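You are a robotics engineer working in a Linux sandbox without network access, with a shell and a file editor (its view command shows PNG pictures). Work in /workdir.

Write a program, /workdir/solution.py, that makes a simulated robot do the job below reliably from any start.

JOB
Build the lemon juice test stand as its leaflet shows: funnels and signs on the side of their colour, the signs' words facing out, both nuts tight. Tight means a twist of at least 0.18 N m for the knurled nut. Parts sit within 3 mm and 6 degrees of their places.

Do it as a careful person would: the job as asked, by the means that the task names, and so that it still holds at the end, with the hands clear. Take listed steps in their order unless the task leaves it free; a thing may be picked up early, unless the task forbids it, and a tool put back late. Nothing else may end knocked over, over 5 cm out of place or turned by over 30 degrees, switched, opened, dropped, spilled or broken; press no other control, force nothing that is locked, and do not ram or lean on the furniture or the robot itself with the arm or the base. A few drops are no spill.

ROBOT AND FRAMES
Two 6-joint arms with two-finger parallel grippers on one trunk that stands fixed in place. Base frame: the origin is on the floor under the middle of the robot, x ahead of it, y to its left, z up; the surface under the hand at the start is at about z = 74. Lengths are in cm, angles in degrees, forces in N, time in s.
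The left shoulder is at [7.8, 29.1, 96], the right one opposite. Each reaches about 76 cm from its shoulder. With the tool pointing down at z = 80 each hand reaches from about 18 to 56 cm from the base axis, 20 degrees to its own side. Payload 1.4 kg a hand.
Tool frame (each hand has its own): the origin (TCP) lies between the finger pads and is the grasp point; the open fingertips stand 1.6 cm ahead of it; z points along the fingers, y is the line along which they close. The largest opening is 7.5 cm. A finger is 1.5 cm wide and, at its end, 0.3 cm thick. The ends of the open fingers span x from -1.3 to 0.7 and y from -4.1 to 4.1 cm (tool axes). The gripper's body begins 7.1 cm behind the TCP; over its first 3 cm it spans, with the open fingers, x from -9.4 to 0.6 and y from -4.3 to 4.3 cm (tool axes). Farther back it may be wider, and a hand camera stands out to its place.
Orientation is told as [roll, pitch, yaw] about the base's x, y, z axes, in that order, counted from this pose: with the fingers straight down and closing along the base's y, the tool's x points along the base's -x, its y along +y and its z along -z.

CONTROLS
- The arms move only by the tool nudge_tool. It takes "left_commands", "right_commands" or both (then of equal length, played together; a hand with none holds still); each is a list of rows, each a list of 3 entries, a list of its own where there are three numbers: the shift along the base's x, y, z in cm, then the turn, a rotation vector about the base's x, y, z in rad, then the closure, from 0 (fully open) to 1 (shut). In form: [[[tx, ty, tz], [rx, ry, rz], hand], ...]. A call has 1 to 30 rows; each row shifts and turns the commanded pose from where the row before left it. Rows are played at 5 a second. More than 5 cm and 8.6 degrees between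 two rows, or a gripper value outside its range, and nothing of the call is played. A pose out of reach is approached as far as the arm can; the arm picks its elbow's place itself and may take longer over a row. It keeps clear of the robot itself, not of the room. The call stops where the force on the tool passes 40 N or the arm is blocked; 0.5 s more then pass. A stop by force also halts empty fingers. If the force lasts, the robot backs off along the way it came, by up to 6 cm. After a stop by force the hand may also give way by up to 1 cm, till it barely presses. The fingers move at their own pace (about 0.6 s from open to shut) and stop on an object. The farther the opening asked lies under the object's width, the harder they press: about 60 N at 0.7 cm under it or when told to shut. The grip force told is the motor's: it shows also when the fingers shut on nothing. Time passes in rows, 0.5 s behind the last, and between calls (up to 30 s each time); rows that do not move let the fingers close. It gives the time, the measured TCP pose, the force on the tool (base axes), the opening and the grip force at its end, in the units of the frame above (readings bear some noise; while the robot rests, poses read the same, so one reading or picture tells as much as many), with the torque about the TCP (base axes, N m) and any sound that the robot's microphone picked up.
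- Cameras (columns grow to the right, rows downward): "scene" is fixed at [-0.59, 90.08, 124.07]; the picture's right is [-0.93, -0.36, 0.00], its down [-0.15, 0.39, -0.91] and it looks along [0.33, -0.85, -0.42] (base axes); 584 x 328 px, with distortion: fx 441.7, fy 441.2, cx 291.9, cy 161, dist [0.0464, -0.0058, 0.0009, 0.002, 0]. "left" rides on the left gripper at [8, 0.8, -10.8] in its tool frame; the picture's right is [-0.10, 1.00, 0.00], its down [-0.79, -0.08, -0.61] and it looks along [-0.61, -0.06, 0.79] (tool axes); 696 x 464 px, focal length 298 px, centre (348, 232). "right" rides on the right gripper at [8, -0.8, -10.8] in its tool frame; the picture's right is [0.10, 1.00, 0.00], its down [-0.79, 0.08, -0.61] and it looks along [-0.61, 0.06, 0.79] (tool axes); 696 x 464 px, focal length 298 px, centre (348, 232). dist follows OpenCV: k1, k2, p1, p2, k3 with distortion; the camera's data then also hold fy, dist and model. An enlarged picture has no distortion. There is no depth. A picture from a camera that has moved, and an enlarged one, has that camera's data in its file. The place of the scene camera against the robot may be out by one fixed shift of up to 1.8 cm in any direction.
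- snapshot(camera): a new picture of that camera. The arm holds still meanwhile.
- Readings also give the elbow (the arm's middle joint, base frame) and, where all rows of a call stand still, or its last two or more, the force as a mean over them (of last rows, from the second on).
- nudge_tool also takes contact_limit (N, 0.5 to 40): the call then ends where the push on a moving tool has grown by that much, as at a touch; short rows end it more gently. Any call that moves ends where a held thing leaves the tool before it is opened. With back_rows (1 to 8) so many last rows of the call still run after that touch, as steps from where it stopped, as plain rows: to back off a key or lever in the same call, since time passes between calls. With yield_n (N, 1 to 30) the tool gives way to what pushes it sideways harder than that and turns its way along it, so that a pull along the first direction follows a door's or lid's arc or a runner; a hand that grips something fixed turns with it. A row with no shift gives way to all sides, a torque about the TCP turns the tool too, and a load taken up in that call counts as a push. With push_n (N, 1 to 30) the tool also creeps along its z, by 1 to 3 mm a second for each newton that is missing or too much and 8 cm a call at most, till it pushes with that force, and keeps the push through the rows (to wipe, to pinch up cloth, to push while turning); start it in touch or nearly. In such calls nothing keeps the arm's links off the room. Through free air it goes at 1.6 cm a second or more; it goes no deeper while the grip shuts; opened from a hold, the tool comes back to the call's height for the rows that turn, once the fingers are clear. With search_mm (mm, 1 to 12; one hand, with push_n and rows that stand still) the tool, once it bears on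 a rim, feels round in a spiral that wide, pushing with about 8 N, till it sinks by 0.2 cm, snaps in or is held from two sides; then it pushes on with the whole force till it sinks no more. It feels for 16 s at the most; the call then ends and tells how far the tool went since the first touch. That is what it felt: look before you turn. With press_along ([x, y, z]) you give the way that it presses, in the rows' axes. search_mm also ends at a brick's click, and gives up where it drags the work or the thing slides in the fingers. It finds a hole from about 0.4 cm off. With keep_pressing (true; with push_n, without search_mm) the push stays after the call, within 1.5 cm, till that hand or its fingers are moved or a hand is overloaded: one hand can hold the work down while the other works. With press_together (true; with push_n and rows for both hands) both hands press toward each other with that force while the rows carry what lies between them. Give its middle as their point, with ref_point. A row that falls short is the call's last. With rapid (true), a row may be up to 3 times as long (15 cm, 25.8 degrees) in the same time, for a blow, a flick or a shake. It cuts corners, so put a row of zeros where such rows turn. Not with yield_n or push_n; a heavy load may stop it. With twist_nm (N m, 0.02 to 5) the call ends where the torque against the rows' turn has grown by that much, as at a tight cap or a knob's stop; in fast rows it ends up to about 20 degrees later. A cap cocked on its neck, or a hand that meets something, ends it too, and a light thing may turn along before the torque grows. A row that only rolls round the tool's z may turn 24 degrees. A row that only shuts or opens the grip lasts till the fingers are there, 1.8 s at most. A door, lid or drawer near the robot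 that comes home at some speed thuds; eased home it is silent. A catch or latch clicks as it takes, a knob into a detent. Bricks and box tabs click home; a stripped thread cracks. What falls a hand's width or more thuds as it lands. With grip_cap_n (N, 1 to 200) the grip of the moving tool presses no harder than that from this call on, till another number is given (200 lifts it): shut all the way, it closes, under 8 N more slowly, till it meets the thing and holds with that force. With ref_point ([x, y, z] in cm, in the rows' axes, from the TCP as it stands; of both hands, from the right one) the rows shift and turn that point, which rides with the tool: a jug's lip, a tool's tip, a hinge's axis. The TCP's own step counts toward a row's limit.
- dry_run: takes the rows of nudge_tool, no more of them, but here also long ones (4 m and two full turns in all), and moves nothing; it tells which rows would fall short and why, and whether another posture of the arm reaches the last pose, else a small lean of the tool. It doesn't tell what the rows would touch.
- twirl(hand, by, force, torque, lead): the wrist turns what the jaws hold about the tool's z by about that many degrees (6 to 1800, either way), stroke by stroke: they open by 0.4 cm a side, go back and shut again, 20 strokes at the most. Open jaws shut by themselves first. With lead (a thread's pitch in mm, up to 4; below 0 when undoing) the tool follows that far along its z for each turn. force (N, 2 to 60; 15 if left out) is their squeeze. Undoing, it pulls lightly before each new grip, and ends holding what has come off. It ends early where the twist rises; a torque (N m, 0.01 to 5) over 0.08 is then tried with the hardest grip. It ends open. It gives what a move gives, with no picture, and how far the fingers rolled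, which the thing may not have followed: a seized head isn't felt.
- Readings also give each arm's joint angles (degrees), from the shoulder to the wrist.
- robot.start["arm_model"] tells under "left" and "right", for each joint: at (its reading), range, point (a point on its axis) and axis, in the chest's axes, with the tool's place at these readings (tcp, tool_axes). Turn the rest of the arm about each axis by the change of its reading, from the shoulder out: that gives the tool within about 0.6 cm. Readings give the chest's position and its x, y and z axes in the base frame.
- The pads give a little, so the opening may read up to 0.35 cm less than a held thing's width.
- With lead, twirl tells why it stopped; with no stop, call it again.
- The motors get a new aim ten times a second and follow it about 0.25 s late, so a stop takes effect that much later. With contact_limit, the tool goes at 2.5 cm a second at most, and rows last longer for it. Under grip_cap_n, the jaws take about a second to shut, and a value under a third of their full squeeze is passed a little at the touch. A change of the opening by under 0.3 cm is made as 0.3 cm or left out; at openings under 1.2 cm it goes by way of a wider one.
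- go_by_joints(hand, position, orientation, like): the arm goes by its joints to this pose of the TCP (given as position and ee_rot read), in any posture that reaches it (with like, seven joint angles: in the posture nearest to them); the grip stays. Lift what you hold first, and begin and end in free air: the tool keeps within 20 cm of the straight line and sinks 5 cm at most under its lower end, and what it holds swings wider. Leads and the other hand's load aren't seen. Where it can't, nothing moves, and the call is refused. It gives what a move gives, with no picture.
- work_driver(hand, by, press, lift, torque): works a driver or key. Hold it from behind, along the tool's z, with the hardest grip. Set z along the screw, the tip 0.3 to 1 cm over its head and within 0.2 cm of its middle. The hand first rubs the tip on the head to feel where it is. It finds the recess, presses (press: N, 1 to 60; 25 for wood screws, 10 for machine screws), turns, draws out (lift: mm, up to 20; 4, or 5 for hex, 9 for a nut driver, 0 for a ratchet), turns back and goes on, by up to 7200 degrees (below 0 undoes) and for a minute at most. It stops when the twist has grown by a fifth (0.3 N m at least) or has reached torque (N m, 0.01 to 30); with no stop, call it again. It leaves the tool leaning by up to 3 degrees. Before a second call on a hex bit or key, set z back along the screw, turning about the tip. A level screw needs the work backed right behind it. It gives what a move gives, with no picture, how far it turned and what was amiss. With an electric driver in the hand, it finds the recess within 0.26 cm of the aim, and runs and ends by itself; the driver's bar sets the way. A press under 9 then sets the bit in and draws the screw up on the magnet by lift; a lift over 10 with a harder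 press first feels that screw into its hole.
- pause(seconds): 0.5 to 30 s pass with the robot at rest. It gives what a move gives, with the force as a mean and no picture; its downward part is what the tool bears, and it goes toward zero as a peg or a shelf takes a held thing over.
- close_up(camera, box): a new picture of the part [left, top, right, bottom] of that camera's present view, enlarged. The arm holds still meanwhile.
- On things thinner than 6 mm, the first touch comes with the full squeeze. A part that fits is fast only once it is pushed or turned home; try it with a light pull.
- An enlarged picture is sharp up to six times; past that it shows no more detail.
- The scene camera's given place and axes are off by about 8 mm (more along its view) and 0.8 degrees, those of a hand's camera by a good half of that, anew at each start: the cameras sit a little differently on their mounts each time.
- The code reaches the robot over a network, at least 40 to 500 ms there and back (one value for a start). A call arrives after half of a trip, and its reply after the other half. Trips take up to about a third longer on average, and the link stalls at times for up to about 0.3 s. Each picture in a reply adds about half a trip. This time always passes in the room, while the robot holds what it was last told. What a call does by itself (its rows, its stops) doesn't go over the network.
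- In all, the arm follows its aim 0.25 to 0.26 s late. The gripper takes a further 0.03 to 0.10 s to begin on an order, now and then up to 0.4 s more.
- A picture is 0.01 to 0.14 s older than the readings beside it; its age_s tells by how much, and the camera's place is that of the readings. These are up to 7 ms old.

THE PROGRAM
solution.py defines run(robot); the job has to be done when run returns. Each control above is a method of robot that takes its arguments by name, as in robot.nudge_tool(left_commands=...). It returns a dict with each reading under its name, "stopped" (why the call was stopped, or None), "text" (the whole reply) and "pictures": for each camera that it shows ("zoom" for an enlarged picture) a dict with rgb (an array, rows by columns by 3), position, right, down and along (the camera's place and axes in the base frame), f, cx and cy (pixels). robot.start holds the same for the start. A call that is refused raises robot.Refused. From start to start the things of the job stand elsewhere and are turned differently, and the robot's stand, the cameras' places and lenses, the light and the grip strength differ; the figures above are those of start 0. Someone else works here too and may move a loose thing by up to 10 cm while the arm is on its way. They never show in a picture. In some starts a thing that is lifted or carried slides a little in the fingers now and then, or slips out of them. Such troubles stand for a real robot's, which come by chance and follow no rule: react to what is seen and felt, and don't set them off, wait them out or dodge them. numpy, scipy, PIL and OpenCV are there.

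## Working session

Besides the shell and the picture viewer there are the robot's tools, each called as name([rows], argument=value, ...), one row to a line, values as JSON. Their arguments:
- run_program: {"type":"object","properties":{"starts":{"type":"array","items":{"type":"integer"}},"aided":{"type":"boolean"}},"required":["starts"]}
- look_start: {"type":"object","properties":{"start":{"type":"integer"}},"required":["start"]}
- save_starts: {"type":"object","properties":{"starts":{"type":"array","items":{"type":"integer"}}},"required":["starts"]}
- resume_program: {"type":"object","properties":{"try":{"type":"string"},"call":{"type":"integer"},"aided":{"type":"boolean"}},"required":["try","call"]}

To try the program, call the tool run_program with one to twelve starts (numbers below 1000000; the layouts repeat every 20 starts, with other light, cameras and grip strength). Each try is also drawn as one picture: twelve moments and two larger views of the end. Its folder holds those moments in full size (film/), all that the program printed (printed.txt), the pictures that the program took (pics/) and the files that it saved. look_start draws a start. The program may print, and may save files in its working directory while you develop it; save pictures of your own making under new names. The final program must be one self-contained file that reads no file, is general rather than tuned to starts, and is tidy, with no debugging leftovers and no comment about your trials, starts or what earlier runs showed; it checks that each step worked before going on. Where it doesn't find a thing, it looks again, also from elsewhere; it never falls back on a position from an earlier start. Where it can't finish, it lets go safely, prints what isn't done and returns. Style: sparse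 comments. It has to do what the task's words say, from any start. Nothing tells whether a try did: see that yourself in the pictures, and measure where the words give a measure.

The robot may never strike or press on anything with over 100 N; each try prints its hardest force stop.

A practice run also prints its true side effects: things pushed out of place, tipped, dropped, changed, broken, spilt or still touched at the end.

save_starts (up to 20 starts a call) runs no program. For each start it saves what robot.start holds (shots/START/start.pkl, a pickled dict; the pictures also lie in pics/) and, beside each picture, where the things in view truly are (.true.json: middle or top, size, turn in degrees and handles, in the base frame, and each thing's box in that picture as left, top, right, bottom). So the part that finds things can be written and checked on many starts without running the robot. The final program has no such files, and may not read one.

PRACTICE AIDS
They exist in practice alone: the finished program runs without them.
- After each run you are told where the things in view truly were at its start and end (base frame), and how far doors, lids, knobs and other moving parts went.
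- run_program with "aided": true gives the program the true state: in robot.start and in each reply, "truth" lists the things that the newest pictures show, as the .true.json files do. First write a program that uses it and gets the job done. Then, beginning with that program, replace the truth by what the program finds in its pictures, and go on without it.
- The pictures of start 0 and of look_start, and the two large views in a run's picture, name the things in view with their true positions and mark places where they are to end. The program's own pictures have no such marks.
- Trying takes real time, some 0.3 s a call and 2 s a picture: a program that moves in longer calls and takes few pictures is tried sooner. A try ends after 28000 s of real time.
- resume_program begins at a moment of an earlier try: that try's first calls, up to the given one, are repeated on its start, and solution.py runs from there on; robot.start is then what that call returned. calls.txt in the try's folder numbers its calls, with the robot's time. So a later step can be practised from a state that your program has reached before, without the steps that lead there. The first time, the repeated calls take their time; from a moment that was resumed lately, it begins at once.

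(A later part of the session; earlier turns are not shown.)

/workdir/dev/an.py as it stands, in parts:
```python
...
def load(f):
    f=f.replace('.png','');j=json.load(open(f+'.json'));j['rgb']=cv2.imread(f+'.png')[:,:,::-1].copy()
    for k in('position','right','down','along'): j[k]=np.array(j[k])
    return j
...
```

View /workdir/v/a.png

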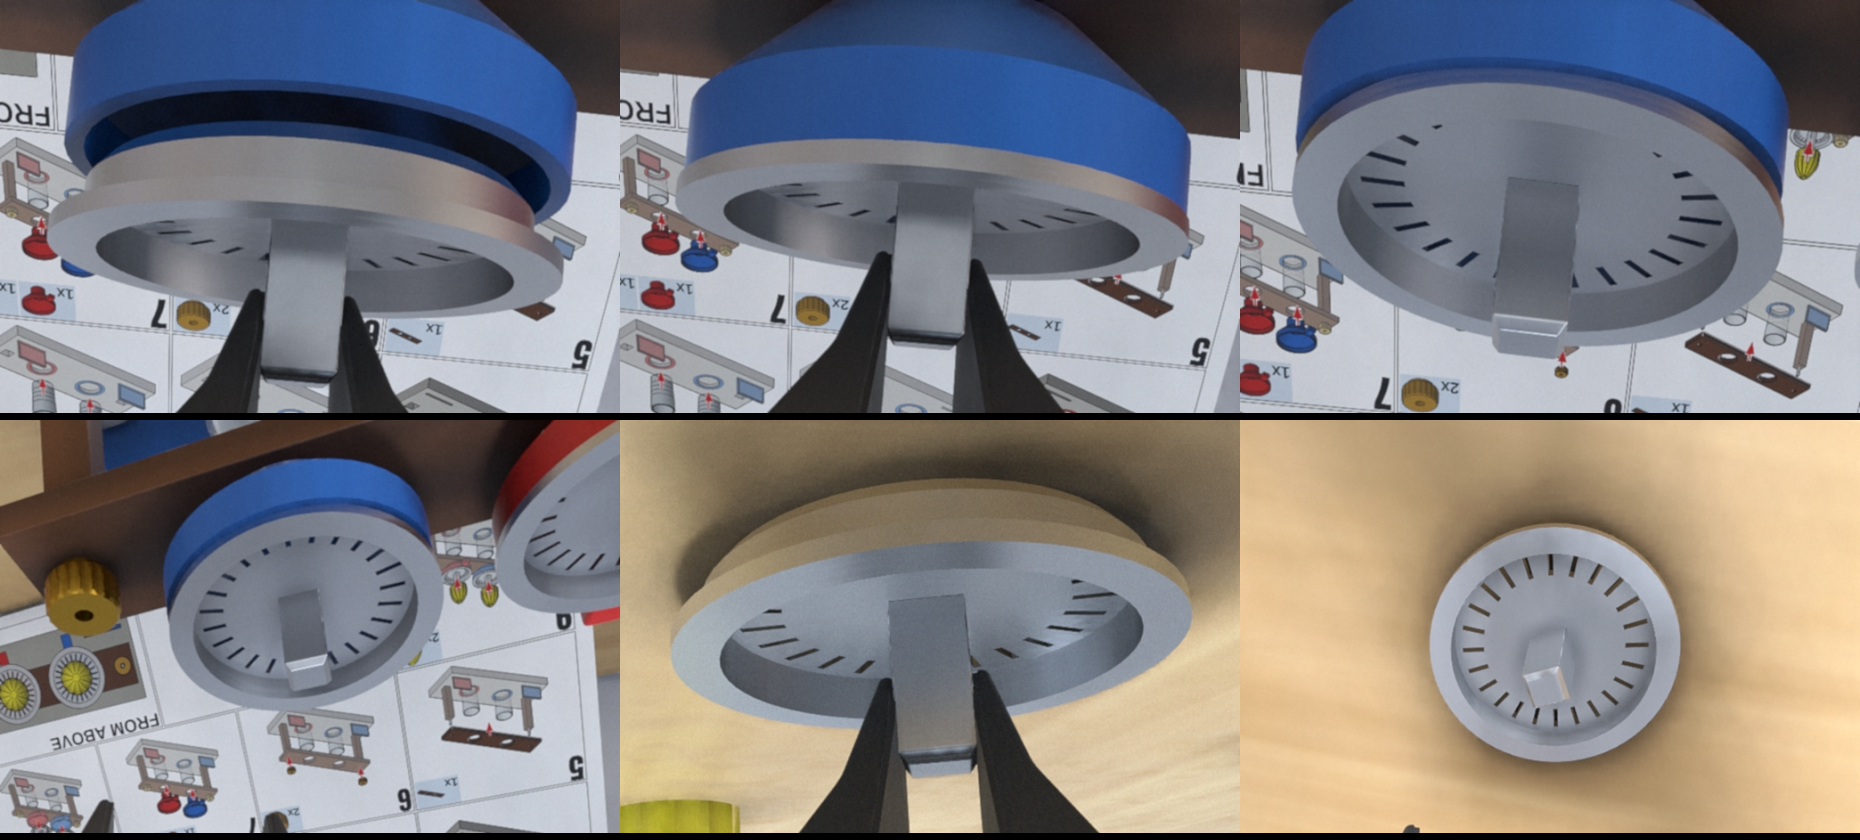

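```bash
cd /workdir && sed -n 670,804p runs/050_start135/say.txt | paste - - | sort -t'k' -k2 | awk '{print}' | cut -c1-170 | grep -v " 0.0 0.0 0 " | awk '{print}' | tail -50 | head -50; cat dev/l1.py; cat src/d_vision.py
```

```text
      like 0.95 0.17 1.22 [37.15 -6.54 75.7 ] 1	    see sieve 0.35 0.09 186 [  0.    -0.02  -0.82  -9.07 -16.5    2.99]
      like 0.95 0.17 1.23 [37.15 -6.54 75.7 ] 1	    see sieve 0.53 0.44 483 [ -1.83   0.73   0.14  -0.11   0.55 -29.38]
      like 0.95 0.17 1.23 [37.15 -6.54 75.7 ] 1	    see sieve 0.53 0.44 483 [ -1.97   0.58   0.14  -0.21   0.52 -45.75]
      like 0.95 0.17 1.23 [37.16 -6.54 75.7 ] 1	    see sieve 0.49 0.23 191 [-0.89  1.3  -0.54 23.28  2.17 16.59]
      like 0.95 0.92 0.75 [37.01 -6.57 74.69] 171	    see sieve 0.59 0.45 191 [  0.19   0.51  -0.26 -17.83  -3.79   3.26]
      like 0.95 1.14 0.61 [35.21 -6.11 76.2 ] 126	    see sieve 0.74 0.61 193 [ 0.    0.   -0.01 -0.11 -0.33  0.33]
      like 0.96 0.4 1.29 [37.09 -6.54 75.12] 179	    see sieve 0.53 0.44 483 [  0.08   0.02   0.58  -0.07   0.55 -17.74]
      like 0.96 0.4 1.29 [37.09 -6.54 75.12] 179	    see sieve 0.53 0.44 483 [  0.08   0.02   0.58  -0.07   0.55 -17.74]
      like 0.96 0.42 1.26 [37.1  -6.54 75.09] 179	    see sieve 0.53 0.44 483 [  0.05   0.     0.2   -0.07   0.55 -17.68]
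      like 0.96 0.42 1.26 [37.1  -6.54 75.09] 179	    see sieve 0.53 0.44 483 [  0.05   0.     0.2   -0.07   0.55 -17.68]
      like 0.96 0.43 0.95 [37.05 -6.92 75.23] 167	    see sieve 0.41 0.26 179 [ 0.87  1.    0.27 -3.96 -7.49  8.46]
      like 0.96 0.46 1.16 [37.08 -6.53 75.07] 177	    see sieve 0.55 0.37 194 [ 0.7   0.   -0.49 -6.94 25.12  1.58]
      like 0.97 0.17 1.23 [37.15 -6.54 75.72] 1	    see sieve 0.6 0.46 192 [ 0.39 -0.52 -0.47 10.77 -0.81 -4.74]
      like 0.97 0.23 0.89 [36.71 -7.47 77.26] 46	    see sieve 0.34 0.28 456 [ 0.51  0.06 -0.67  2.71 -9.17 -0.57]
      like 0.97 0.4 1.3 [37.09 -6.54 75.12] 179	    see sieve 0.21 0.14 476 [  0.66  -0.12  -0.22  -1.12 -14.05 -21.47]
      like 0.97 0.42 1.25 [37.1  -6.53 75.1 ] 179	    see sieve 0.54 0.34 192 [ 0.32 -0.56 -0.46 21.03 11.08  0.02]
      like 0.97 0.48 1.19 [37.07 -6.52 75.05] 178	    see sieve 0.53 0.44 483 [ -1.75  -1.52   0.14  -0.07   0.55 -19.31]
      like 0.97 0.87 0.73 [37.   -6.54 74.73] 172	    see sieve 0.59 0.42 189 [ 0.25  0.01 -0.4  -0.51  1.22 -1.  ]
      like 0.98 0.17 1.24 [37.15 -6.54 75.7 ] 1	    found again sieve 1.3 [37.09 -6.54 75.12] 179
      like 0.98 0.17 1.24 [37.15 -6.54 75.7 ] 1	    see sieve 0.59 0.43 192 [ 0.05  0.02 -0.41 -0.45  1.23 -0.92]
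      like 0.98 0.17 1.24 [37.15 -6.54 75.7 ] 1	    see sieve 0.59 0.43 192 [ 0.05  0.02 -0.41 -0.45  1.23 -0.92]
      like 0.98 0.17 1.24 [37.15 -6.54 75.7 ] 1	    see sieve 0.6 0.46 192 [-0.   -0.   -0.    0.04  0.02 -0.8 ]
      like 0.98 0.42 1.27 [37.1  -6.54 75.1 ] 179	    see sieve 0.49 0.22 188 [  0.13  -0.44  -0.55  14.24 -18.64  -5.27]
      like 0.98 0.55 1.04 [37.11 -6.56 75.  ] 177	    see sieve 0.26 0.12 185 [  0.69  -2.01   0.07   7.02 -17.08 -19.05]
      like 0.98 0.56 1.0 [36.81 -6.77 75.11] 166	    see sieve 0.34 0.21 248 [-0.75  0.52 -0.42 -5.62 -0.64 -3.15]
      like 0.98 0.61 0.88 [37.77 -6.45 76.61] 37	    see sieve 0.44 0.27 182 [ -0.51  -0.95  -0.54  18.23 -15.37  -6.05]
      like 1.0 0.12 1.49 [37.21 -6.57 75.66] 1	    see sieve 0.71 0.57 484 [  0.36   0.19  -0.65   6.64  -6.53 -55.94]
      like 1.0 0.13 1.49 [37.21 -6.57 75.64] 0	    see sieve 0.74 0.61 193 [ 0.02 -0.01 -0.46  0.49  0.79  0.33]
      like 1.0 0.13 1.49 [37.21 -6.57 75.64] 0	    see sieve 0.74 0.62 194 [ 0.03 -0.01 -0.46  0.44  0.69  0.36]
      like 1.0 0.13 1.49 [37.21 -6.57 75.66] 1	    see sieve 0.37 0.29 188 [  0.22   0.26   0.44   2.45 -41.54  37.81]
      like 1.0 0.13 1.5 [37.22 -6.57 75.64] 0	    see sieve 0.74 0.6 194 [ -0.95   0.07  -0.33  -8.35 -20.31  -3.43]
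      like 1.0 0.14 1.49 [37.21 -6.57 75.64] 0	    see sieve 0.53 0.44 483 [-0.07  0.04  0.05  0.02  0.54 -2.78]
      like 1.0 0.14 1.49 [37.21 -6.57 75.64] 0	    see sieve 0.7 0.58 485 [-0.16 -0.08  0.09  0.04  0.15 41.05]
      like 1.0 0.14 1.49 [37.21 -6.57 75.64] 0	    see sieve 0.74 0.61 193 [ 0.    0.   -0.01 -0.02  0.23  0.34]
      like 1.0 0.14 1.49 [37.21 -6.57 75.65] 0	    see sieve 0.71 0.58 485 [-0.16  0.07  0.12 -0.02  0.16  3.84]
      like 1.0 0.14 1.5 [37.21 -6.57 75.65] 0	    see sieve 0.71 0.58 484 [ 1.84 -0.24  0.09 -0.04  0.15 -7.16]
      like 1.0 0.14 1.5 [37.21 -6.57 75.65] 0	    see sieve 0.71 0.58 485 [-2.01 -1.24  0.09 -0.03  0.15 -2.37]
      like 1.0 0.14 1.5 [37.21 -6.57 75.65] 0	    see sieve 0.74 0.61 192 [ -0.28   0.44  -0.49 -16.14 -19.05   2.91]
      like 1.0 0.14 1.5 [37.21 -6.58 75.65] 0	    see sieve 0.39 0.34 488 [ 0.17 -1.75  0.05 -0.06 -0.02 53.08]
      like 1.0 0.14 1.5 [37.22 -6.57 75.64] 0	    see sieve 0.71 0.58 484 [ -0.1   -0.05   0.09  -0.05   0.13 -22.03]
      like 1.0 0.4 1.47 [37.21 -6.58 75.12] 179	    see sieve 0.71 0.45 196 [ 0.7  -0.14 -0.44  2.93 25.12  0.95]
      like 1.0 0.42 1.42 [37.23 -6.58 75.1 ] 179	    see sieve 0.4 0.2 193 [-0.4   1.12 -0.34 13.52  4.43 -9.61]
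      like 1.0 0.46 1.5 [37.2  -6.58 75.06] 178	    see sieve 0.73 0.61 198 [  0.28   0.59  -0.48 -24.91   5.39   2.86]
      like 1.0 0.46 1.51 [37.21 -6.57 75.05] 179	    see sieve 0.72 0.52 197 [ 0.26 -1.14 -0.42 25.32 -2.16 -4.91]
      like 1.0 0.47 1.51 [37.2  -6.57 75.04] 179	    see sieve 0.73 0.6 198 [ -0.23  -0.69  -0.48   6.98 -23.75  -8.55]
      like 1.0 0.47 1.51 [37.21 -6.57 75.04] 179	    see sieve 0.71 0.58 484 [  0.01  -0.     0.14  -0.06   0.13 -30.48]
      like 1.0 0.47 1.51 [37.21 -6.57 75.04] 179	    see sieve 0.71 0.58 484 [ -0.01   0.     0.15  -0.06   0.13 -30.87]
      like 1.0 0.48 1.5 [37.21 -6.57 75.04] 179	    see sieve 0.7 0.58 486 [ -0.19  -0.15  -0.45  -2.4  -23.19  38.23]
      like 1.0 0.48 1.51 [37.21 -6.57 75.03] 179	    see sieve 0.71 0.58 484 [  0.01  -0.01   0.6   -0.08   0.13 -30.91]
      like 1.0 0.48 1.51 [37.21 -6.57 75.03] 179	    see sieve 0.71 0.58 484 [  0.04  -0.02   0.6   -0.07   0.12 -30.55]
# offline likeliest: l1.py RUN:START CK PARTNAME call call call [guess call]
import sys;sys.path.insert(0,'/workdir/dev')
from lab import *
import lab
r,s=sys.argv[1].split(':');d=rundir(r,s);room=ck(d,int(sys.argv[2]));name=sys.argv[3]
part=[p for p in room.parts if p.name==name and not p.done][0]
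FS=fits(d);L=pickle.load(open(d+'/log.pkl','rb'))
def V(c):
    v=next(v for F in FS for v in F['views'] if v['call']==c);w=view_of(d,v);w.arm=[a for a in room.arms if a.name==L[c][1]['camera']][0];return w
lab.say=lambda *a:print(*a) if 'like' in a[0] and '-v' in sys.argv else None
pose=None;ims=[]
for grp in sys.argv[4:]:
    if grp=='-v': continue
    views=[V(int(c)) for c in grp.split(',')];t=time.time()
    score,pose=likeliest(room,part,views,[] if pose is None else [pose]);print(grp,round(score,2),(pose@part.shape.middle)[:3,3],lean_of(pose).round(),time.time()-t)
    ims+=[overlay(v,part.shape,pose) for v in views]
mont(ims,'v/a.png',3,520)
# ---------------------------------------------------------------- fitting shapes to pictures

def sample(image, uv):
    uv = np.asarray(uv, np.float32)
    flat = uv.reshape(-1, 2)
    padded = np.resize(flat, (-(-len(flat) // 1000), 1000, 2))
    out = cv2.remap(image, padded, None, cv2.INTER_LINEAR, borderMode=cv2.BORDER_REPLICATE)
    return out.reshape((-1,) + image.shape[2:])[:len(flat)].reshape(uv.shape[:-1] + image.shape[2:])


class Eye:
    """A hand's camera at some pose."""
    f, centre, size = 298.0, np.array([347.5, 231.5]), np.array([696, 464])

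    def __init__(self, pose):
        self.set_pose(pose)

    def set_pose(self, pose):
        self.pose, self.inverse, self.eye = pose, inv(pose), pose[:3, 3]

    def project(self, points):
        p = apply(self.inverse, points)
        return p[..., :2] / np.maximum(p[..., 2:], 0.5) * self.f + self.centre

    def inside(self, uv, border=3):
        return ((uv > border) & (uv < self.size - 1 - border)).all(-1)

    def sees(self, points, solids, slack=-0.15):
        seen = np.ones(len(points), bool)
        for solid, T in solids:
            back = inv(T)
            seen &= ~solid.hides(apply(back, self.eye), apply(back, points), -slack)
        return seen

    def scale(self, point):
        return self.f / norm(point - self.eye)


class View(Eye):
    """A picture of a hand's camera, with the place it was taken from."""

    def __init__(self, picture, arm, hands):
        super().__init__(arm.tool @ arm.camera_mount())
        self.rgb, self.size = picture["rgb"], np.array(picture["rgb"].shape[1::-1])
        self.f, self.centre = picture["f"], np.array([picture["cx"], picture["cy"]]) - 0.5
        self.arm, self.posture, self.hands = arm, arm.q, hands

    def smooth(self):
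        return cv2.GaussianBlur(self.rgb.astype(np.float32), (0, 0), 0.7)


class Fit:
    """Finds the pose at which a shape's edges lie on the edges in some views.

    The pose may depart from the guess by spread @ z, with z of unit variance.
    """

    def __init__(self, shape, guess, spread, views, others=(), search=True):
        self.shape, self.guess, self.views = shape, guess, views
        self.spread = np.diag(spread) if np.ndim(spread) == 1 else spread
        self.blockers = [list(others) + v.hands for v in views]
        self.images = [v.smooth() for v in views]
        starts = [(np.zeros(6), 2)] + [(z, 0) for z in (self.search() if search else [])]
        self.worth, self.match, self.weakest, self.z, self.count = max(
            (self.refine(*start) for start in starts), key=lambda fit: fit[0] - 0.003 * fit[3] @ fit[3])
        self.pose = self.pose_at(self.z)
        self.good = self.match > 0.47 and self.weakest > 0.25 and self.count > 15

    def pose_at(self, z):
        return moved(self.guess, z @ self.spread.T)

    def samples(self, T):
        """For each view, the visible edge samples in the shape's frame."""
        found = []
        for view, blockers in zip(self.views, self.blockers):
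            eye = apply(inv(T), view.eye)
            E = self.shape.outline(eye)
            for solid in self.shape.solids:
                E = E[~solid.hides(eye, E[:, :3], -0.04)]
            P = apply(T, E[:, :3])
            found.append(E[view.inside(view.project(P), 5) & view.sees(P, blockers, -0.1)])
        return found

    @staticmethod
    def across(view, T, E):
        u = view.project(apply(T, E[:, :3]))
        t = view.project(apply(T, E[:, :3] + 0.01 * E[:, 3:])) - u
        t /= norm(t)[..., None] + 1e-12
        return u, t[..., ::-1] * [1, -1]

    def search(self):
        rng = np.random.default_rng(0)
        sets = [(v, E[::len(E) // 70 + 1]) for v, E in zip(self.views, self.samples(self.guess)) if len(E) > 8]
        if not sets:
            return []
        maps = [self.edge_maps(v) for v, _ in sets]
        zs = np.vstack([np.zeros(6), rng.normal(size=(2500, 6)) * 1.15])
        for blur, keep in ((2.6, 40), (1.6, 12), (0.9, 1)):
            poses, score = self.pose_at(zs), 0
            for (view, E), (zoom, layers) in zip(sets, maps):
                u, n = self.across(view, poses, E)
                layer = np.round(np.arctan2(n[..., 1], n[..., 0]) * 8 / np.pi).astype(int) % 8
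                soft = cv2.GaussianBlur(cv2.dilate(layers, np.ones((3, 3)), iterations=int(blur)), (0, 0), blur)
                pixel = np.clip(np.round((u + 0.5) * zoom - 0.5), 0, np.array(soft.shape[1::-1]) - 1).astype(int)
                score = score + soft[pixel[..., 1], pixel[..., 0], layer].sum(1)
            score = score / sum(len(E) for _, E in sets) - 0.003 * (zs ** 2).sum(1)
            best = zs[np.argsort(-score)[:keep]]
            jitter = min(0.4, 0.09 * blur / np.abs(self.spread[:3]).max())
            zs = np.vstack([best, best[rng.integers(keep, size=1200)] + rng.normal(size=(1200, 6)) * jitter])
        return best

    def edge_maps(self, view):
        zoom = min(1.0, 10 / view.scale(self.guess[:3, 3]))
        image = cv2.resize(view.smooth(), None, fx=zoom, fy=zoom, interpolation=cv2.INTER_AREA)
        gy, gx = np.gradient(np.log(image + 15), axis=(0, 1))
        xx, xy, yy = (gx * gx).sum(-1), (gx * gy).sum(-1), (gy * gy).sum(-1)
        strength, way = np.sqrt(xx + yy), np.arctan2(2 * xy, xx - yy)
        facing = np.maximum(np.cos(way[..., None] - np.arange(8, dtype=np.float32) * np.float32(np.pi / 4)), 0)
        return zoom, (strength ** 2 / (strength ** 2 + 0.06 ** 2))[..., None] * facing

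    def nearest_edges(self, image, u, n, reach):
        s = np.arange(-reach - 1, reach + 1.01, 0.5)
        along = n[:, ::-1] * [1, -1]
        line = sum(sample(image, (u + k * along)[:, None] + s[:, None] * n[:, None]) for k in (-2, -0.7, 0.7, 2)) / 4
        step = norm(line[:, 2:] - line[:, :-2])
        contrast = step / (norm(line[:, 1:-1]) + 25)
        s, rows = s[1:-1], np.arange(len(u))
        peak = (step[:, 1:-1] >= step[:, :-2]) & (step[:, 1:-1] >= step[:, 2:])
        worth = np.sqrt(contrast[:, 1:-1]) * np.exp(-(s[1:-1] / reach) ** 2) * peak
        i = worth.argmax(1) + 1
        a, b, c = step[rows, i - 1], step[rows, i], step[rows, i + 1]
        offset = s[i] + 0.25 * np.clip((a - c) / np.minimum(a - 2 * b + c, -1e-6), -1, 1)
        strength = contrast[rows, i] * (worth.max(1) > 0)
        return offset, strength ** 2 / (strength ** 2 + 0.02 ** 2)

    @staticmethod
    def doubled(E, u, n, scale):
        """Which samples lie, in the picture, on another edge of the shape."""
        apart = u[:, None] - u
        close = (np.abs((apart * n[:, None]).sum(-1)) < 1.5) & (norm(apart) < 0.45 * scale) & (np.abs(n @ n.T) > 0.95)
        return (close & (norm(E[:, None, :3] - E[:, :3]) > 1)).any(1)

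    def refine(self, z, skip):
        """Gives the fit's worth, the share of edges that match in all and in the weakest way, z and the number of samples."""
        for width in (0.3, 0.22, 0.15, 0.1, 0.07, 0.07)[skip:]:
            poses = self.pose_at(z + np.vstack([np.zeros(6), 1e-3 * np.eye(6)]))
            rows, seen = [], []
            for view, image, E in zip(self.views, self.images, self.samples(poses[0])):
                if len(E):
                    u, n = self.across(view, poses, E)
                    scale = view.scale(poses[0, :3, 3])
                    reach = max(width * scale, 1.5 + 8 * width)
                    offset, weight = self.nearest_edges(image, u[0], n[0], reach)
                    slope = ((u[1:] - u[0]) * n[0]).sum(-1).T / 1e-3
                    noise = np.hypot(0.5, 0.015 * scale)
                    rows.append(np.column_stack([slope / noise, offset / noise, weight, np.full(len(E), reach / noise / 4)]))
                    seen.append((E, u[0], n[0], scale))
            if not rows:
                return 0.0, 0.0, 0.0, z, 0
            rows = np.vstack(rows)
            A, b, weight, soft = rows[:, :6], rows[:, 6], rows[:, 7], rows[:, 8]
            dz = np.zeros(6)
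            for _ in range(5):
                w = 0.3 * weight / (1 + ((b - A @ dz) / soft) ** 2)
                H = A.T @ (A * w[:, None]) + np.eye(6)
                dz = np.linalg.solve(H, A.T @ (w * b) - z)
            z = z + dz
        hits = weight * np.exp(-0.5 * ((b - A @ dz) / 1.5) ** 2)
        weakest = eigh(A.T @ (A * hits[:, None]) + 10 * np.eye(6), A.T @ A + 10 * np.eye(6))[0][0]
        worth = (hits * (1 - 0.6 * np.concatenate([self.doubled(*edges) for edges in seen]))).mean() + 0.5 * weakest
        return worth, hits.mean(), weakest, z, len(rows)


def spread_in(frame_pose, pose, sigmas):
    """A spread given along the axes of, and about the origin of, another frame."""
    R, arm = frame_pose[:3, :3], pose[:3, 3] - frame_pose[:3, 3]
    L = np.zeros((6, 6))
    L[:3, :3], L[3:, 3:] = R, R
    L[:3, 3:] = np.radians(np.cross(R.T, arm).T)
    return L * sigmas
```

```bash
cd /workdir && cat src/b_arm.py; python3 - <<'E'
import pickle,numpy as np
np.set_printoptions(precision=2,suppress=True,linewidth=200)
L=pickle.load(open('runs/050_start153/log.pkl','rb'))
for c in range(1135,1148):
    n,a,r=L[c][:3]
    if n=='nudge_tool':
        rows=a.get('right_commands')
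        print(c,len(rows),np.sum([x[0] for x in rows],0),rows[-1][2],{k:v for k,v in a.items() if 'commands' not in k},r['right_position'],r['right_ee_rot'],r['right_contact_force'],r['right_grip_width'],r['right_joint angles'])
E
```

```text
# ---------------------------------------------------------------- the arms

JOINT_LOW = np.array([-140, -85, 5, -87, -87, -117.0])
JOINT_HIGH = np.array([140, 115, 172, 87, 87, 117.0])
UPPER_ARM, FOREARM, FOREARM_BEND = 26.4, np.hypot(6, 24.5), np.degrees(np.arctan2(6, 24.5))
# With the elbow straighter than this, the joints' friction reads as a large force.
STRETCHED = 33
WRIST_TO_TCP = shift(4.4, 0, 16.63)
FULL_OPENING = 7.5
FRICTION = np.array([0.65, 0.5, 1.06, 1.15, 1.25, 1.0])
SWING_PLAY, GEAR_GIVE = 0.18, 0.06
STIFFNESS = np.array([80, 80, 80, 10, 10, 10.0])
PULSE_START, PULSE_SLOPE = 1.35, 1.8


def chain(side, q):
    """Frames of the elbow, the pitch joint, the wrist and the tool."""
    q = np.moveaxis(np.asarray(q, float), -1, 0)
    elbow = shift(6, 30 * side, 96) @ turn(Z, q[0]) @ shift(2) @ turn(Y, q[1]) @ shift(z=UPPER_ARM)
    pitch = elbow @ turn(Y, q[2]) @ shift(-6, 0, 24.5)
    wrist = pitch @ turn(Y, q[3]) @ shift(z=7.4) @ turn(X, q[4])
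    return elbow, pitch, wrist, wrist @ turn(Z, q[5]) @ WRIST_TO_TCP


def forward(side, q):
    return chain(side, q)[-1]


def inverse(side, T):
    """Joint angles for a tool pose; NaN where it is out of reach."""
    w = (T @ inv(WRIST_TO_TCP))[..., :3, 3] - [6, 30 * side, 96]
    swing = np.degrees(np.arctan2(w[..., 1], w[..., 0]))
    M = turn(Z, -swing) @ T
    pitch = np.degrees(np.arctan2(M[..., 0, 2], M[..., 2, 2])) % 360
    lean = np.degrees(np.arcsin(np.clip(-M[..., 1, 2], -1, 1)))
    roll = yaw_of(turn(X, -lean) @ turn(Y, -pitch) @ M)
    x = np.hypot(w[..., 0], w[..., 1]) - 2 - 7.4 * np.sin(np.radians(pitch))
    z = w[..., 2] - 7.4 * np.cos(np.radians(pitch))
    c = (x * x + z * z - UPPER_ARM ** 2 - FOREARM ** 2) / (2 * UPPER_ARM * FOREARM)
    e = np.arccos(np.where(np.abs(c) <= 1, c, np.nan))
    shoulder = np.degrees(np.arctan2(x, z) - np.arctan2(FOREARM * np.sin(e), UPPER_ARM + FOREARM * np.cos(e)))
    elbow = np.degrees(e) + FOREARM_BEND
    return np.stack([swing, shoulder, elbow, pitch - shoulder - elbow, lean, roll], -1)


def jacobian(side, q, point=np.eye(4)):
    return step_to(forward(side, q) @ point, forward(side, q + 0.01 * np.eye(6)) @ point).T / 0.01


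def leeway(q):
    """Degrees left to the nearest joint limit, or to the stretched elbow."""
    room = np.minimum(q - JOINT_LOW, JOINT_HIGH - q).min(-1)
    return np.nan_to_num(np.minimum(room, (q[..., 2] - STRETCHED) / 2), nan=-99.0)


def loading(q):
    """Friction and sag of each joint as angles; both grow with the weight that it bears."""
    a = np.radians(np.cumsum(q[1:4]))
    wrist = (0.089 + 0.067 * np.cos(np.radians(q[4]))) * np.sin(a[2])
    elbow = wrist + 0.55 * np.sin(a[1] - 0.24)
    shoulder = elbow + 0.9 * np.sin(a[0])
    return FRICTION + [0, 1.25 * abs(shoulder), 0, 4 * abs(wrist), 0, 0], np.array([0, -0.35 * shoulder, -0.3 * elbow, 0, 0, 0])


def nominal_mount(side):
    """The hand camera's pose in its tool frame."""
    T = shift(8.0, 0.77 * side, -10.77)
    axes = [[-0.0972 * side, 0.9953, -0.001], [-0.7866, -0.077 * side, -0.6126], [-0.6098, -0.0596 * side, 0.7903]]
    T[:3, :3] = Rotation.from_matrix(np.transpose(axes)).as_matrix()
    return T


def paces(count, ramp=5):
    """Steps, as shares of the top speed, that ease in and out."""
    k = np.arange(count) + 0.5
    return np.minimum(1, np.minimum(k, count - k) / ramp)


class Arm:
    """One arm: its readings, its calibration and moves that allow for the joints' friction."""

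    def __init__(self, robot, name):
        self.robot, self.name = robot, name
        self.side = 1 if name == "left" else -1
        self.mount = nominal_mount(self.side)
        self.errors = np.zeros(15)
        self.gain, self.bias = np.ones(6), np.zeros(6)
        self.threshold = np.full((2, 6), PULSE_START)
        self.load = self.grasp = self.mate = None
        self.read(robot.start, None)
        self.opening = FULL_OPENING

    def pose_read(self):
        T = shift(*self.reading[0])
        T[:3, :3] = Rotation.from_euler("xyz", self.reading[1], degrees=True).as_matrix()
        return T @ turn(Y, 180)

    def read(self, reply, command):
        """Joint angles, sharpened by the finer reading of the tool's place and freed of the gears' play."""
        j, s = reply[self.name + "_joint angles"], -self.side
        q = np.array([s * j[0], j[1], j[3], j[4], s * (j[5] - 90), s * j[6]])
        self.reading = reply[self.name + "_position"], reply[self.name + "_ee_rot"]
        weight = 1 / np.array([0.012] * 3 + [0.04] * 3)
        A = np.vstack([jacobian(self.side, q) * weight[:, None], np.eye(6) / 0.035])
        b = np.r_[step_to(forward(self.side, q), self.pose_read()) * weight, np.zeros(6)]
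        q = q + np.linalg.lstsq(A, b, rcond=None)[0]
        self.command = q if command is None else command
        strain = self.command - q - loading(q)[1]
        self.q = q - np.r_[np.clip(2 * strain[0], -SWING_PLAY, SWING_PLAY), GEAR_GIVE * strain[1:]]
        self.width = reply[self.name + "_grip_width"]

    def tool_at(self, q, errors=None):
        """errors: six joint offsets, the shift of the arm's foot, six for the camera's mount."""
        errors = self.errors if errors is None else errors
        return shift(*errors[6:9]) @ forward(self.side, q + errors[:6])

    def camera_mount(self, errors=None):
        return moved(self.mount, (self.errors if errors is None else errors)[9:])

    def joints(self, T):
        return inverse(self.side, shift(*-self.errors[6:9]) @ T) - self.errors[:6]

    @property
    def friction(self):
        return self.gain * loading(self.q)[0]

    @property
    def sag(self):
        return self.bias + loading(self.q)[1]

    @property
    def rest(self):
        """A command that strains nothing but keeps the swing joint's play taken up."""
        return self.q + self.sag + np.eye(6)[0] * np.copysign(0.65 * self.friction[0], self.command[0] - self.q[0])

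    @property
    def tool(self):
        return self.tool_at(self.q)

    def rows(self, commands):
        commands = np.vstack([self.command, commands])
        commands[1:] = np.clip(commands[1:], JOINT_LOW, JOINT_HIGH)
        commands[1:, 2] = np.maximum(commands[1:, 2], FOREARM_BEND + 2)
        T = forward(self.side, commands)
        self.command = commands[-1]
        closure = float(np.clip(1 - self.opening / FULL_OPENING, 0, 1))
        return [[d[:3].tolist(), np.radians(d[3:]).tolist(), closure] for d in step_to(T[:-1], T[1:])]

    def send(self, commands, **options):
        return send({self: commands}, **options)

    def with_lead(self, path):
        """Commands that run ahead of each joint by as much as its friction holds it back."""
        commands, last, way = [], self.q.copy(), np.zeros(6)
        lead = self.command - self.q
        way[0] = np.copysign(0.65, lead[0])
        for q in path:
            going = np.abs(q - last) > 0.12
            way = np.where(going, np.sign(q - last), way)
            last = np.where(going, q, last)
            friction, sag = loading(q)
            lead = lead + np.clip(self.bias + sag + way * self.gain * friction - lead, -1.6, 1.6)
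            commands.append(q + lead)
        self.way = way
        return np.array(commands)

    def learn(self, travelled):
        clear = np.abs(travelled) > 0.6
        miss = np.clip(self.command - self.q - self.way * self.friction - self.sag, -0.4, 0.4) * clear
        self.bias[1:] = np.clip(self.bias + 0.15 * miss, -0.4, 0.4)[1:]
        self.gain = np.clip(self.gain + 0.15 * miss * self.way, 0.6, 1.5)

    def timed(self, corners, speed):
        """Rows along a joint path, easing in and out; speed is the top step in cm a row."""
        corners = np.vstack([self.q, corners])
        fine = np.concatenate([np.linspace(a, b, 6)[1:] for a, b in zip(corners[:-1], corners[1:])])
        fine = np.vstack([self.q, fine])
        T = forward(self.side, fine)
        d = step_to(T[:-1], T[1:])
        length = np.maximum.reduce([norm(d[:, :3]), 0.65 * norm(d[:, 3:]), 0.5 * np.abs(np.diff(fine, axis=0)).max(1)])
        s = np.r_[0, np.cumsum(length + 1e-6)]
        calls = int(s[-1] / (25 * speed)) + 1
        count = next(n for n in range(4, 31) if paces(n).sum() * speed * calls >= s[-1])
        t = np.cumsum(np.tile(paces(count), calls))
        t *= s[-1] / t[-1]
        return np.stack([np.interp(t, s, fine[:, j]) for j in range(6)], 1)

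    def follow(self, corners, speed=3.2, free=True, **options):
        start = self.q
        for _ in range(2):
            path = self.timed(corners, speed)
            before = path[max(0, len(path) - 5)] if len(path) > 5 else self.q.copy()
            reply = self.send(self.with_lead(path), **options)
            # Taking up the joints' friction at the start can pass for a blocked arm.
            if "blocked" not in (reply["stopped"] or "") or np.abs(self.q - start).max() > 3:
                break
        if free and not reply["stopped"]:
            self.learn(path[-1] - before)
        return reply

    def straight(self, A, B):
        d = step_to(A, B)
        n = int(max(norm(d[:3]), 0.3 * norm(d[3:])) / 1.0) + 1
        return self.joints(moved(A, np.linspace(0, 1, n + 1)[1:, None] * d))

    def line(self, T, speed=1.2, **options):
        path = self.straight(self.tool, T)
        if not np.isfinite(path).all() or leeway(path[-1]) < -5:
            raise NoWay("a pose is out of reach")
        return self.follow(path, speed, **options)

    def pulse(self, step):
        """Jerks each joint of the wrist just hard enough to slip by its small step."""
        way, before = np.sign(step), self.q.copy()
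        rest = np.where(way, self.rest + step / 2, self.command)
        which = (way > 0).astype(int), np.arange(6)
        self.send([rest, rest + way * self.threshold[which] * self.friction + PULSE_SLOPE * step, rest])
        made = way * (self.q - before)
        short = np.clip(PULSE_SLOPE * (np.abs(step) - made), -0.5, 0.5) + 0.1 * (made < 0.02)
        self.threshold[which] = np.clip(self.threshold[which] + 0.45 * short * np.abs(way), 0.6, 2.4)

    def steps_to(self, goal, point, tolerance, radius):
        """Steps of the shoulder and the wrist that bring a point riding with the tool to the goal."""
        weight = 1 / np.array([tolerance, tolerance, 0.01, 2.0, 2.0, min(3.0, np.degrees(tolerance / radius))])
        J = jacobian(self.side, self.q, point) * weight[:, None]
        miss = step_to(self.tool @ point, goal) * weight
        options = []
        for wrist in itertools.product((0, 1), repeat=3):
            A = J * (0, 1, 0, *wrist)
            step = np.linalg.solve(A.T @ A + 0.01 * np.eye(6), A.T @ miss)
            options.append((norm(miss - A @ step) ** 2 + 1.0 * sum(wrist), step))
        return min(options, key=lambda option: option[0])[1]

    def trim(self, goal, point, tolerance=0.035, tries=7, radius=3.0):
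        """Sets the wrist so that the shoulder alone would bring the point to the goal."""
        self.relax()
        self.threshold += 0.2 * (PULSE_START - self.threshold)
        for _ in range(tries):
            step = self.steps_to(goal, point, tolerance, radius) * [0, 0, 0, 1, 1, 1]
            if not step.any():
                break
            self.pulse(np.clip(step, -0.9, 0.9))
        say('     trim', _, step_to(self.tool @ point, goal)) #dev

    def sink(self, depth, point):
        """Lowers by the shoulder alone; with the other joints at rest, friction can't bend the path."""
        angle = -depth / jacobian(self.side, self.q, point)[2, 1]
        lead = self.q[1] + self.sag[1] + np.sign(angle) * self.friction[1]
        commands = np.tile(self.command, (5, 1))
        commands[:, 1] = lead + angle * np.linspace(0, 1, 5)
        return self.send(commands)

    def settle(self, tool):
        """Takes up what friction has left of the way to a pose."""
        self.trim(tool, np.eye(4), 0.08, 4)
        for _ in range(2):
            if not -0.25 < self.tool[2, 3] - tool[2, 3] < 0.15:
                self.sink(self.tool[2, 3] - tool[2, 3], np.eye(4))
                say('    sank', step_to(self.tool, tool)) #dev

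    def bracing(self, force, point, q=None):
        """How far the joints must be commanded past their place for a point of the tool to exert a force."""
        J = jacobian(self.side, self.q if q is None else q, point)
        return np.degrees(np.degrees(J[:3]).T @ force / 100 / STIFFNESS)

    def wiggle(self, force, point, rows=8, strength=1.3):
        """Presses down while the wrist shakes off its friction."""
        push = self.bracing(np.array([0, 0, -force]), point)
        push[1:3] += np.sign(push[1:3]) * self.friction[1:3]
        k = np.arange(rows)[:, None]
        shake = np.hstack([np.zeros((rows, 3)), np.cos(k * np.pi / 2 + np.array([0, 1, 0.5]) * np.pi / 2)])
        fade = np.minimum(1, (rows - 1 - k) / 2)
        return self.send(self.rest + push * np.minimum(1, (k + 1) / 3) + strength * fade * shake * self.friction)

    def relax(self):
        return self.send([self.rest])

    def reset(self):
        """Commands the pose that the tool has, after the robot has changed the command by itself."""
        place, turned_to = self.reading
        command = inverse(self.side, self.pose_read())
        command = command if np.isfinite(command).all() else self.q
        try:
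            self.read(self.robot.go_by_joints(hand=self.name, position=place, orientation=turned_to), command)
        except self.robot.Refused:
            self.command = command

    def grip(self, opening, force=None):
        self.opening = opening
        return self.send([self.command], **({} if force is None else {"grip_cap_n": force}))


def send(commands, **options):
    """Plays joint commands on one arm or both; a stop leaves each arm commanded where it stands."""
    arms, count = list(commands), max(len(c) for c in commands.values())
    paths = np.array([np.vstack([arm.command, c, np.tile(c[-1], (count - len(c), 1))]) for arm, c in commands.items()])
    tools = forward(1, paths)
    steps = step_to(tools[:, :-1], tools[:, 1:])
    pieces = np.maximum(norm(steps[..., :3]) / 4.7, norm(steps[..., 3:]) / 8.2).max(0).astype(int) + 1
    paths = np.concatenate([np.linspace(paths[:, i], paths[:, i + 1], n + 1, axis=1)[:, 1:] for i, n in enumerate(pieces)], 1)
    for start in range(0, paths.shape[1], 30):
        rows = {arm.name + "_commands": arm.rows(path[start:start + 30]) for arm, path in zip(arms, paths)}
        reply = arms[0].robot.nudge_tool(**rows, **options)
        for arm in (arms[0], arms[0].mate):
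            arm.read(reply, None if reply["stopped"] else arm.command)
        short = "out of reach" in reply["text"]
        if short or reply["stopped"]:
            say('   RESET', [t for t in reply['text'].split('\n') if 'out of reach' in t]) #dev
            for arm in (arms[0], arms[0].mate) if reply["stopped"] else arms:
                arm.reset()
        for arm in (arms[0], arms[0].mate):
            if arm.load and ("left the tool" in (reply["stopped"] or "") or arm.width < 0.3 * arm.grasp.width):
                part, held = arm.load
                part.pose, arm.load = arm.tool @ held, None
                say('    DROP', part.name, part.pose[:3, 3]); truth(part.kind) #dev
                raise Astray(f"the {part.name} has slipped out")
        if short or reply["stopped"]:
            break
    return reply

1135 1 [-0.05  0.07 -0.02] 1.0 {} [62.85, -2.04, 94.36] [2.9, -50.6, -1.0] [-0.4, -0.4, -1.0] 1.25 [30.3, 55.0, 0.0, 43.7, 34.1, 110.9, 20.7]
1136 3 [-0.    0.01 -0.  ] 1.0 {} [62.86, -2.03, 94.38] [3.1, -50.5, -1.1] [5.8, 2.8, 0.3] 1.25 [30.2, 55.0, 0.0, 43.7, 34.1, 110.7, 20.7]
1137 3 [-0.02  0.05 -0.01] 1.0 {} [62.86, -1.96, 94.46] [3.4, -50.5, -1.1] [-8.6, -4.6, -3.7] 1.25 [30.2, 55.0, 0.0, 43.6, 34.1, 110.5, 20.7]
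1138 3 [ 0.   -0.01 -0.  ] 1.0 {} [62.85, -1.97, 94.53] [3.1, -50.6, -0.8] [-7.9, -5.6, -3.4] 1.25 [30.2, 55.0, 0.0, 43.5, 34.2, 110.5, 20.4]
1139 5 [-0.13 -0.08 -3.54] 1.0 {} [62.93, -1.95, 93.12] [2.1, -49.5, 0.0] [-8.2, -4.2, -1.1] 1.25 [30.2, 56.7, 0.0, 42.9, 34.4, 110.5, 20.5]
1140 5 [0.49 0.3  1.79] 1.0 {} [62.94, -1.9, 93.31] [2.3, -49.6, -0.1] [3.4, 1.9, 1.4] 1.25 [30.2, 56.7, 0.0, 42.5, 34.5, 110.5, 20.5]
1141 8 [-1.9  -0.88 -5.08] 1.0 {} [62.87, -1.92, 92.89] [2.0, -49.2, 0.1] [-5.5, -3.7, 4.1] 1.25 [30.2, 57.0, 0.0, 42.5, 34.8, 110.5, 20.5]
1143 2 [1.67 0.79 5.74] 1.0 {} [63.07, -1.74, 94.11] [2.9, -50.2, -0.7] [-8.4, -5.6, -3.2] 1.25 [30.3, 56.9, 0.0, 40.7, 35.6, 110.6, 20.6]
1144 1 [0. 0. 0.] 0.5733333333333333 {} [63.14, -1.73, 94.29] [3.1, -50.4, -0.9] [-8.4, -4.4, -2.8] 3.16 [30.3, 56.9, 0.0, 40.4, 35.6, 110.6, 20.6]
1145 10 [-3.22  1.01  5.72] 0.5733333333333333 {} [60.1, -1.26, 97.35] [3.7, -51.2, -1.2] [10.6, 5.9, 2.0] 3.16 [32.4, 47.4, 0.0, 51.2, 33.9, 112.1, 22.0]
1147 9 [-4.02 -0.7   1.68] 0.5733333333333333 {} [56.98, -1.35, 100.11] [4.2, -51.1, -1.7] [8.3, 5.1, 1.5] 3.16 [34.2, 39.6, 0.0, 58.1, 35.3, 113.3, 23.6]
```

```bash
cd /workdir && cat dev/p7.py; cat dev/lab.py | head -60; cat src/a_geom.py | head -80
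```

```text
exec(open('/workdir/dev/lab.py').read())
d=rundir(*sys.argv[1].split(':'));L=pickle.load(open(d+'/log.pkl','rb'));a,b=map(int,sys.argv[2:4])
n=max(k for k in (int(f.split('ck_')[1][:4]) for f in glob.glob(d+'/ck_*')) if k<=a);room=ck(d,n);arm=[x for x in room.arms if x.name==sys.argv[4]][0]
print(arm.bias,arm.gain)
cmd=forward(arm.side,arm.command)
for c in range(n+1,b):
    name,kw,r=L[c]
    if 'left_joint angles' not in r: continue
    if cmd is None: cmd=forward(arm.side,arm.command)
    else:
        for t,ro,_ in kw.get(arm.name+'_commands',[]): cmd=moved(cmd,np.r_[t,np.degrees(ro)])
    arm.read(r,inverse(arm.side,cmd))
    if r['stopped'] or name=='go_by_joints': cmd=arm.pose_read()
    if c>=a: print(c,{k:(len(v) if 'commands' in k else v) for k,v in kw.items()},arm.tool[:3,3],arm.q.round(1),(arm.command-arm.q).round(1),arm.width)
import sys,glob,os,pickle,time
sys.path.insert(0,'/workdir')
for _f in sorted(glob.glob('/workdir/src/*.py')): exec(compile(open(_f).read(),_f,'exec'))
from mont import mont
from lay import things
np.set_printoptions(precision=2,suppress=True,linewidth=200)
class Fake: pass
def rundir(n,s=None): return glob.glob(f'/workdir/runs/{int(n):03d}_start{"*" if s is None else s}')[0]
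def survey_data(d,cal=True):
    r=Fake();r.start=pickle.load(open(d+'/log.pkl','rb'))[0][2];room=Room(r);A={a.name:a for a in room.arms};V=[]
    for p in pickle.load(open(d+'/views.pkl','rb')):
        a=A[p['arm']];a.q=a.command=p['posture'];V.append(View(p,a,[]))
    def repose():
        for v in V: T=v.arm.tool_at(v.posture);v.set_pose(T@v.arm.camera_mount());v.hands=hand_solids(T,7.5)
    repose()
    if os.path.exists(d+'/cal.pkl'): S,F=pickle.load(open(d+'/cal.pkl','rb'))
    else:
        S=[(i,v.inverse@f.pose) for i,v in enumerate(V[:18]) for f in [slab_in(v)] if f];F={a.name:fingers_in([v for v in V if v.arm is a]) for a in room.arms}
        pickle.dump((S,F),open(d+'/cal.pkl','wb'))
    S=[(V[i],T) for i,T in S];F={A[k]:f for k,f in F.items()}
    slab=calibrate(room.arms,S,F);repose()
    return room,V,S,F,slab
def overlay(view,shape,T,E=None,size=420,pad=15,col=(0,255,0)):
    if E is None:
        eye=apply(inv(T),view.eye);E=shape.outline(eye)
        for s in shape.solids: E=E[~s.hides(eye,E[:,:3],-.04)]
    u=view.project(apply(T,E[:,:3]));lo=u.min(0)-pad;hi=u.max(0)+pad;k=min(size*1.5/(hi-lo)[0],size/(hi-lo)[1]);c=(lo+hi)/2
    o=np.array([size*.75,size/2])-c*k
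    im=cv2.warpAffine((255*(view.rgb[:,:,::-1]/255.)**.75).astype(np.uint8),np.array([[k,0,o[0]],[0,k,o[1]]]),(int(size*1.5),size),flags=cv2.INTER_CUBIC)
    for p in u*k+o: cv2.circle(im,(int(p[0]*16),int(p[1]*16)),14,col,-1,cv2.LINE_AA,4)
    return im
KIND={'marble slab':'slab','funnel bridge':'bridge','square post':'post','test glass':'glass','knurled nut':'nut','pip sieve':'sieve','reamer cone':'cone','post holder':'rack'}
def true_parts(i,slab=None,T=None):
    out=[]
    for t in (T or things(i%20)):
        n=t['name'];k=KIND.get(n) or n.split()[1];P=standing(t['centre'][0],t['centre'][1],t['foot_top_z'][0],t['yaw'])
        if k=='funnel': P=P@shift(y=.95)
        out.append(Part(k,P,None if n in KIND else n.split()[0]))
    if slab is not None:
        D=slab@inv([p for p in out if p.kind=='slab'][0].pose)
        for p in out: p.pose=D@p.pose
    return out
import io
def fits(d):
    class U(pickle.Unpickler):
        def persistent_load(s,p): return None if p[0]=='r' else globals()[p[1]] if p[0]=='c' else SHAPES[p[1]]
    f=open(d+'/fits.pkl','rb');out=[]
    while True:
        try: out.append(U(f).load())
        except EOFError: return out
def ck(d,call):
    class U(pickle.Unpickler):
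        def persistent_load(s,p): return None if p[0]=='r' else globals()[p[1]] if p[0]=='c' else SHAPES[p[1]]
    return U(open(glob.glob(f'{d}/ck_{call:04d}_*')[0],'rb')).load()
def view_of(d,v):
    V=View.__new__(View);f=f'{d}/p{v["call"]}.png'
    V.rgb=cv2.imread(f)[:,:,::-1].copy();V.size=np.array(V.rgb.shape[1::-1]);V.f=v['f'];V.centre=v['centre'];V.set_pose(v['pose']);V.hands=[(Solid(c),T) for c,T in v['hands']];V.call=v['call'];return V
def refit(d,F,**k): return Fit(SHAPES[F['kind']],F['guess'],k.pop('spread',F['spread']),[view_of(d,v) for v in F['views']],[(Solid(c),T) for c,T in F['others']],**k)
def show(d,calls,out='v/a.png',cols=3,w=620):
    """pictures with the visible edge samples of all fits made on them"""
"""Builds the lemon juice test stand with two soft arms and their hand cameras.

Lengths are in cm and angles in degrees; poses are 4x4 matrices in the base frame.
"""
import collections
import contextlib
import copy
import itertools

import cv2
import numpy as np
from scipy import ndimage
from scipy.linalg import eigh
from scipy.optimize import least_squares
from scipy.sparse.csgraph import dijkstra
from scipy.spatial import ConvexHull
from scipy.spatial.transform import Rotation

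TABLE = 74.0
X, Y, Z = 0, 1, 2


class Trouble(Exception):
    """A step did not work out."""


class NoWay(Trouble):
    """A move can't be made; the arm has not stirred."""


class Astray(Trouble):
    """A part has left the fingers, or is not where it was thought to be."""


class Amiss(Trouble):
    """What a part is to go into does not show where it should, or does not take it."""


class Lost(Exception):
    """A part is nowhere to be found."""


# ---------------------------------------------------------------- geometry

def turn(axis, angle):
    a = np.radians(np.asarray(angle, float))
    T = np.tile(np.eye(4), a.shape + (1, 1))
    i, j = (axis + 1) % 3, (axis + 2) % 3
    T[..., i, i] = T[..., j, j] = np.cos(a)
    T[..., j, i], T[..., i, j] = np.sin(a), -np.sin(a)
    return T


def shift(x=0.0, y=0.0, z=0.0):
    p = np.stack(np.broadcast_arrays(x, y, z), -1)
    T = np.tile(np.eye(4), p.shape[:-1] + (1, 1))
    T[..., :3, 3] = p
    return T


def standing(x, y, z=TABLE, yaw=0.0):
    return shift(x, y, z) @ turn(Z, yaw)


def inv(T):
    return np.linalg.inv(T)


def apply(T, points):
    return np.asarray(points, float) @ np.swapaxes(T[..., :3, :3], -1, -2) + (
        T[:3, 3] if T.ndim == 2 else T[..., None, :3, 3])


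def moved(T, step):
    """T shifted by step[:3] and turned about its own origin by step[3:], in base axes."""
    step = np.asarray(step, float)
    out = np.tile(T, step.shape[:-1] + (1, 1))
    out[..., :3, :3] = Rotation.from_rotvec(np.radians(step[..., 3:])).as_matrix() @ T[:3, :3]
    out[..., :3, 3] += step[..., :3]
    return out
```

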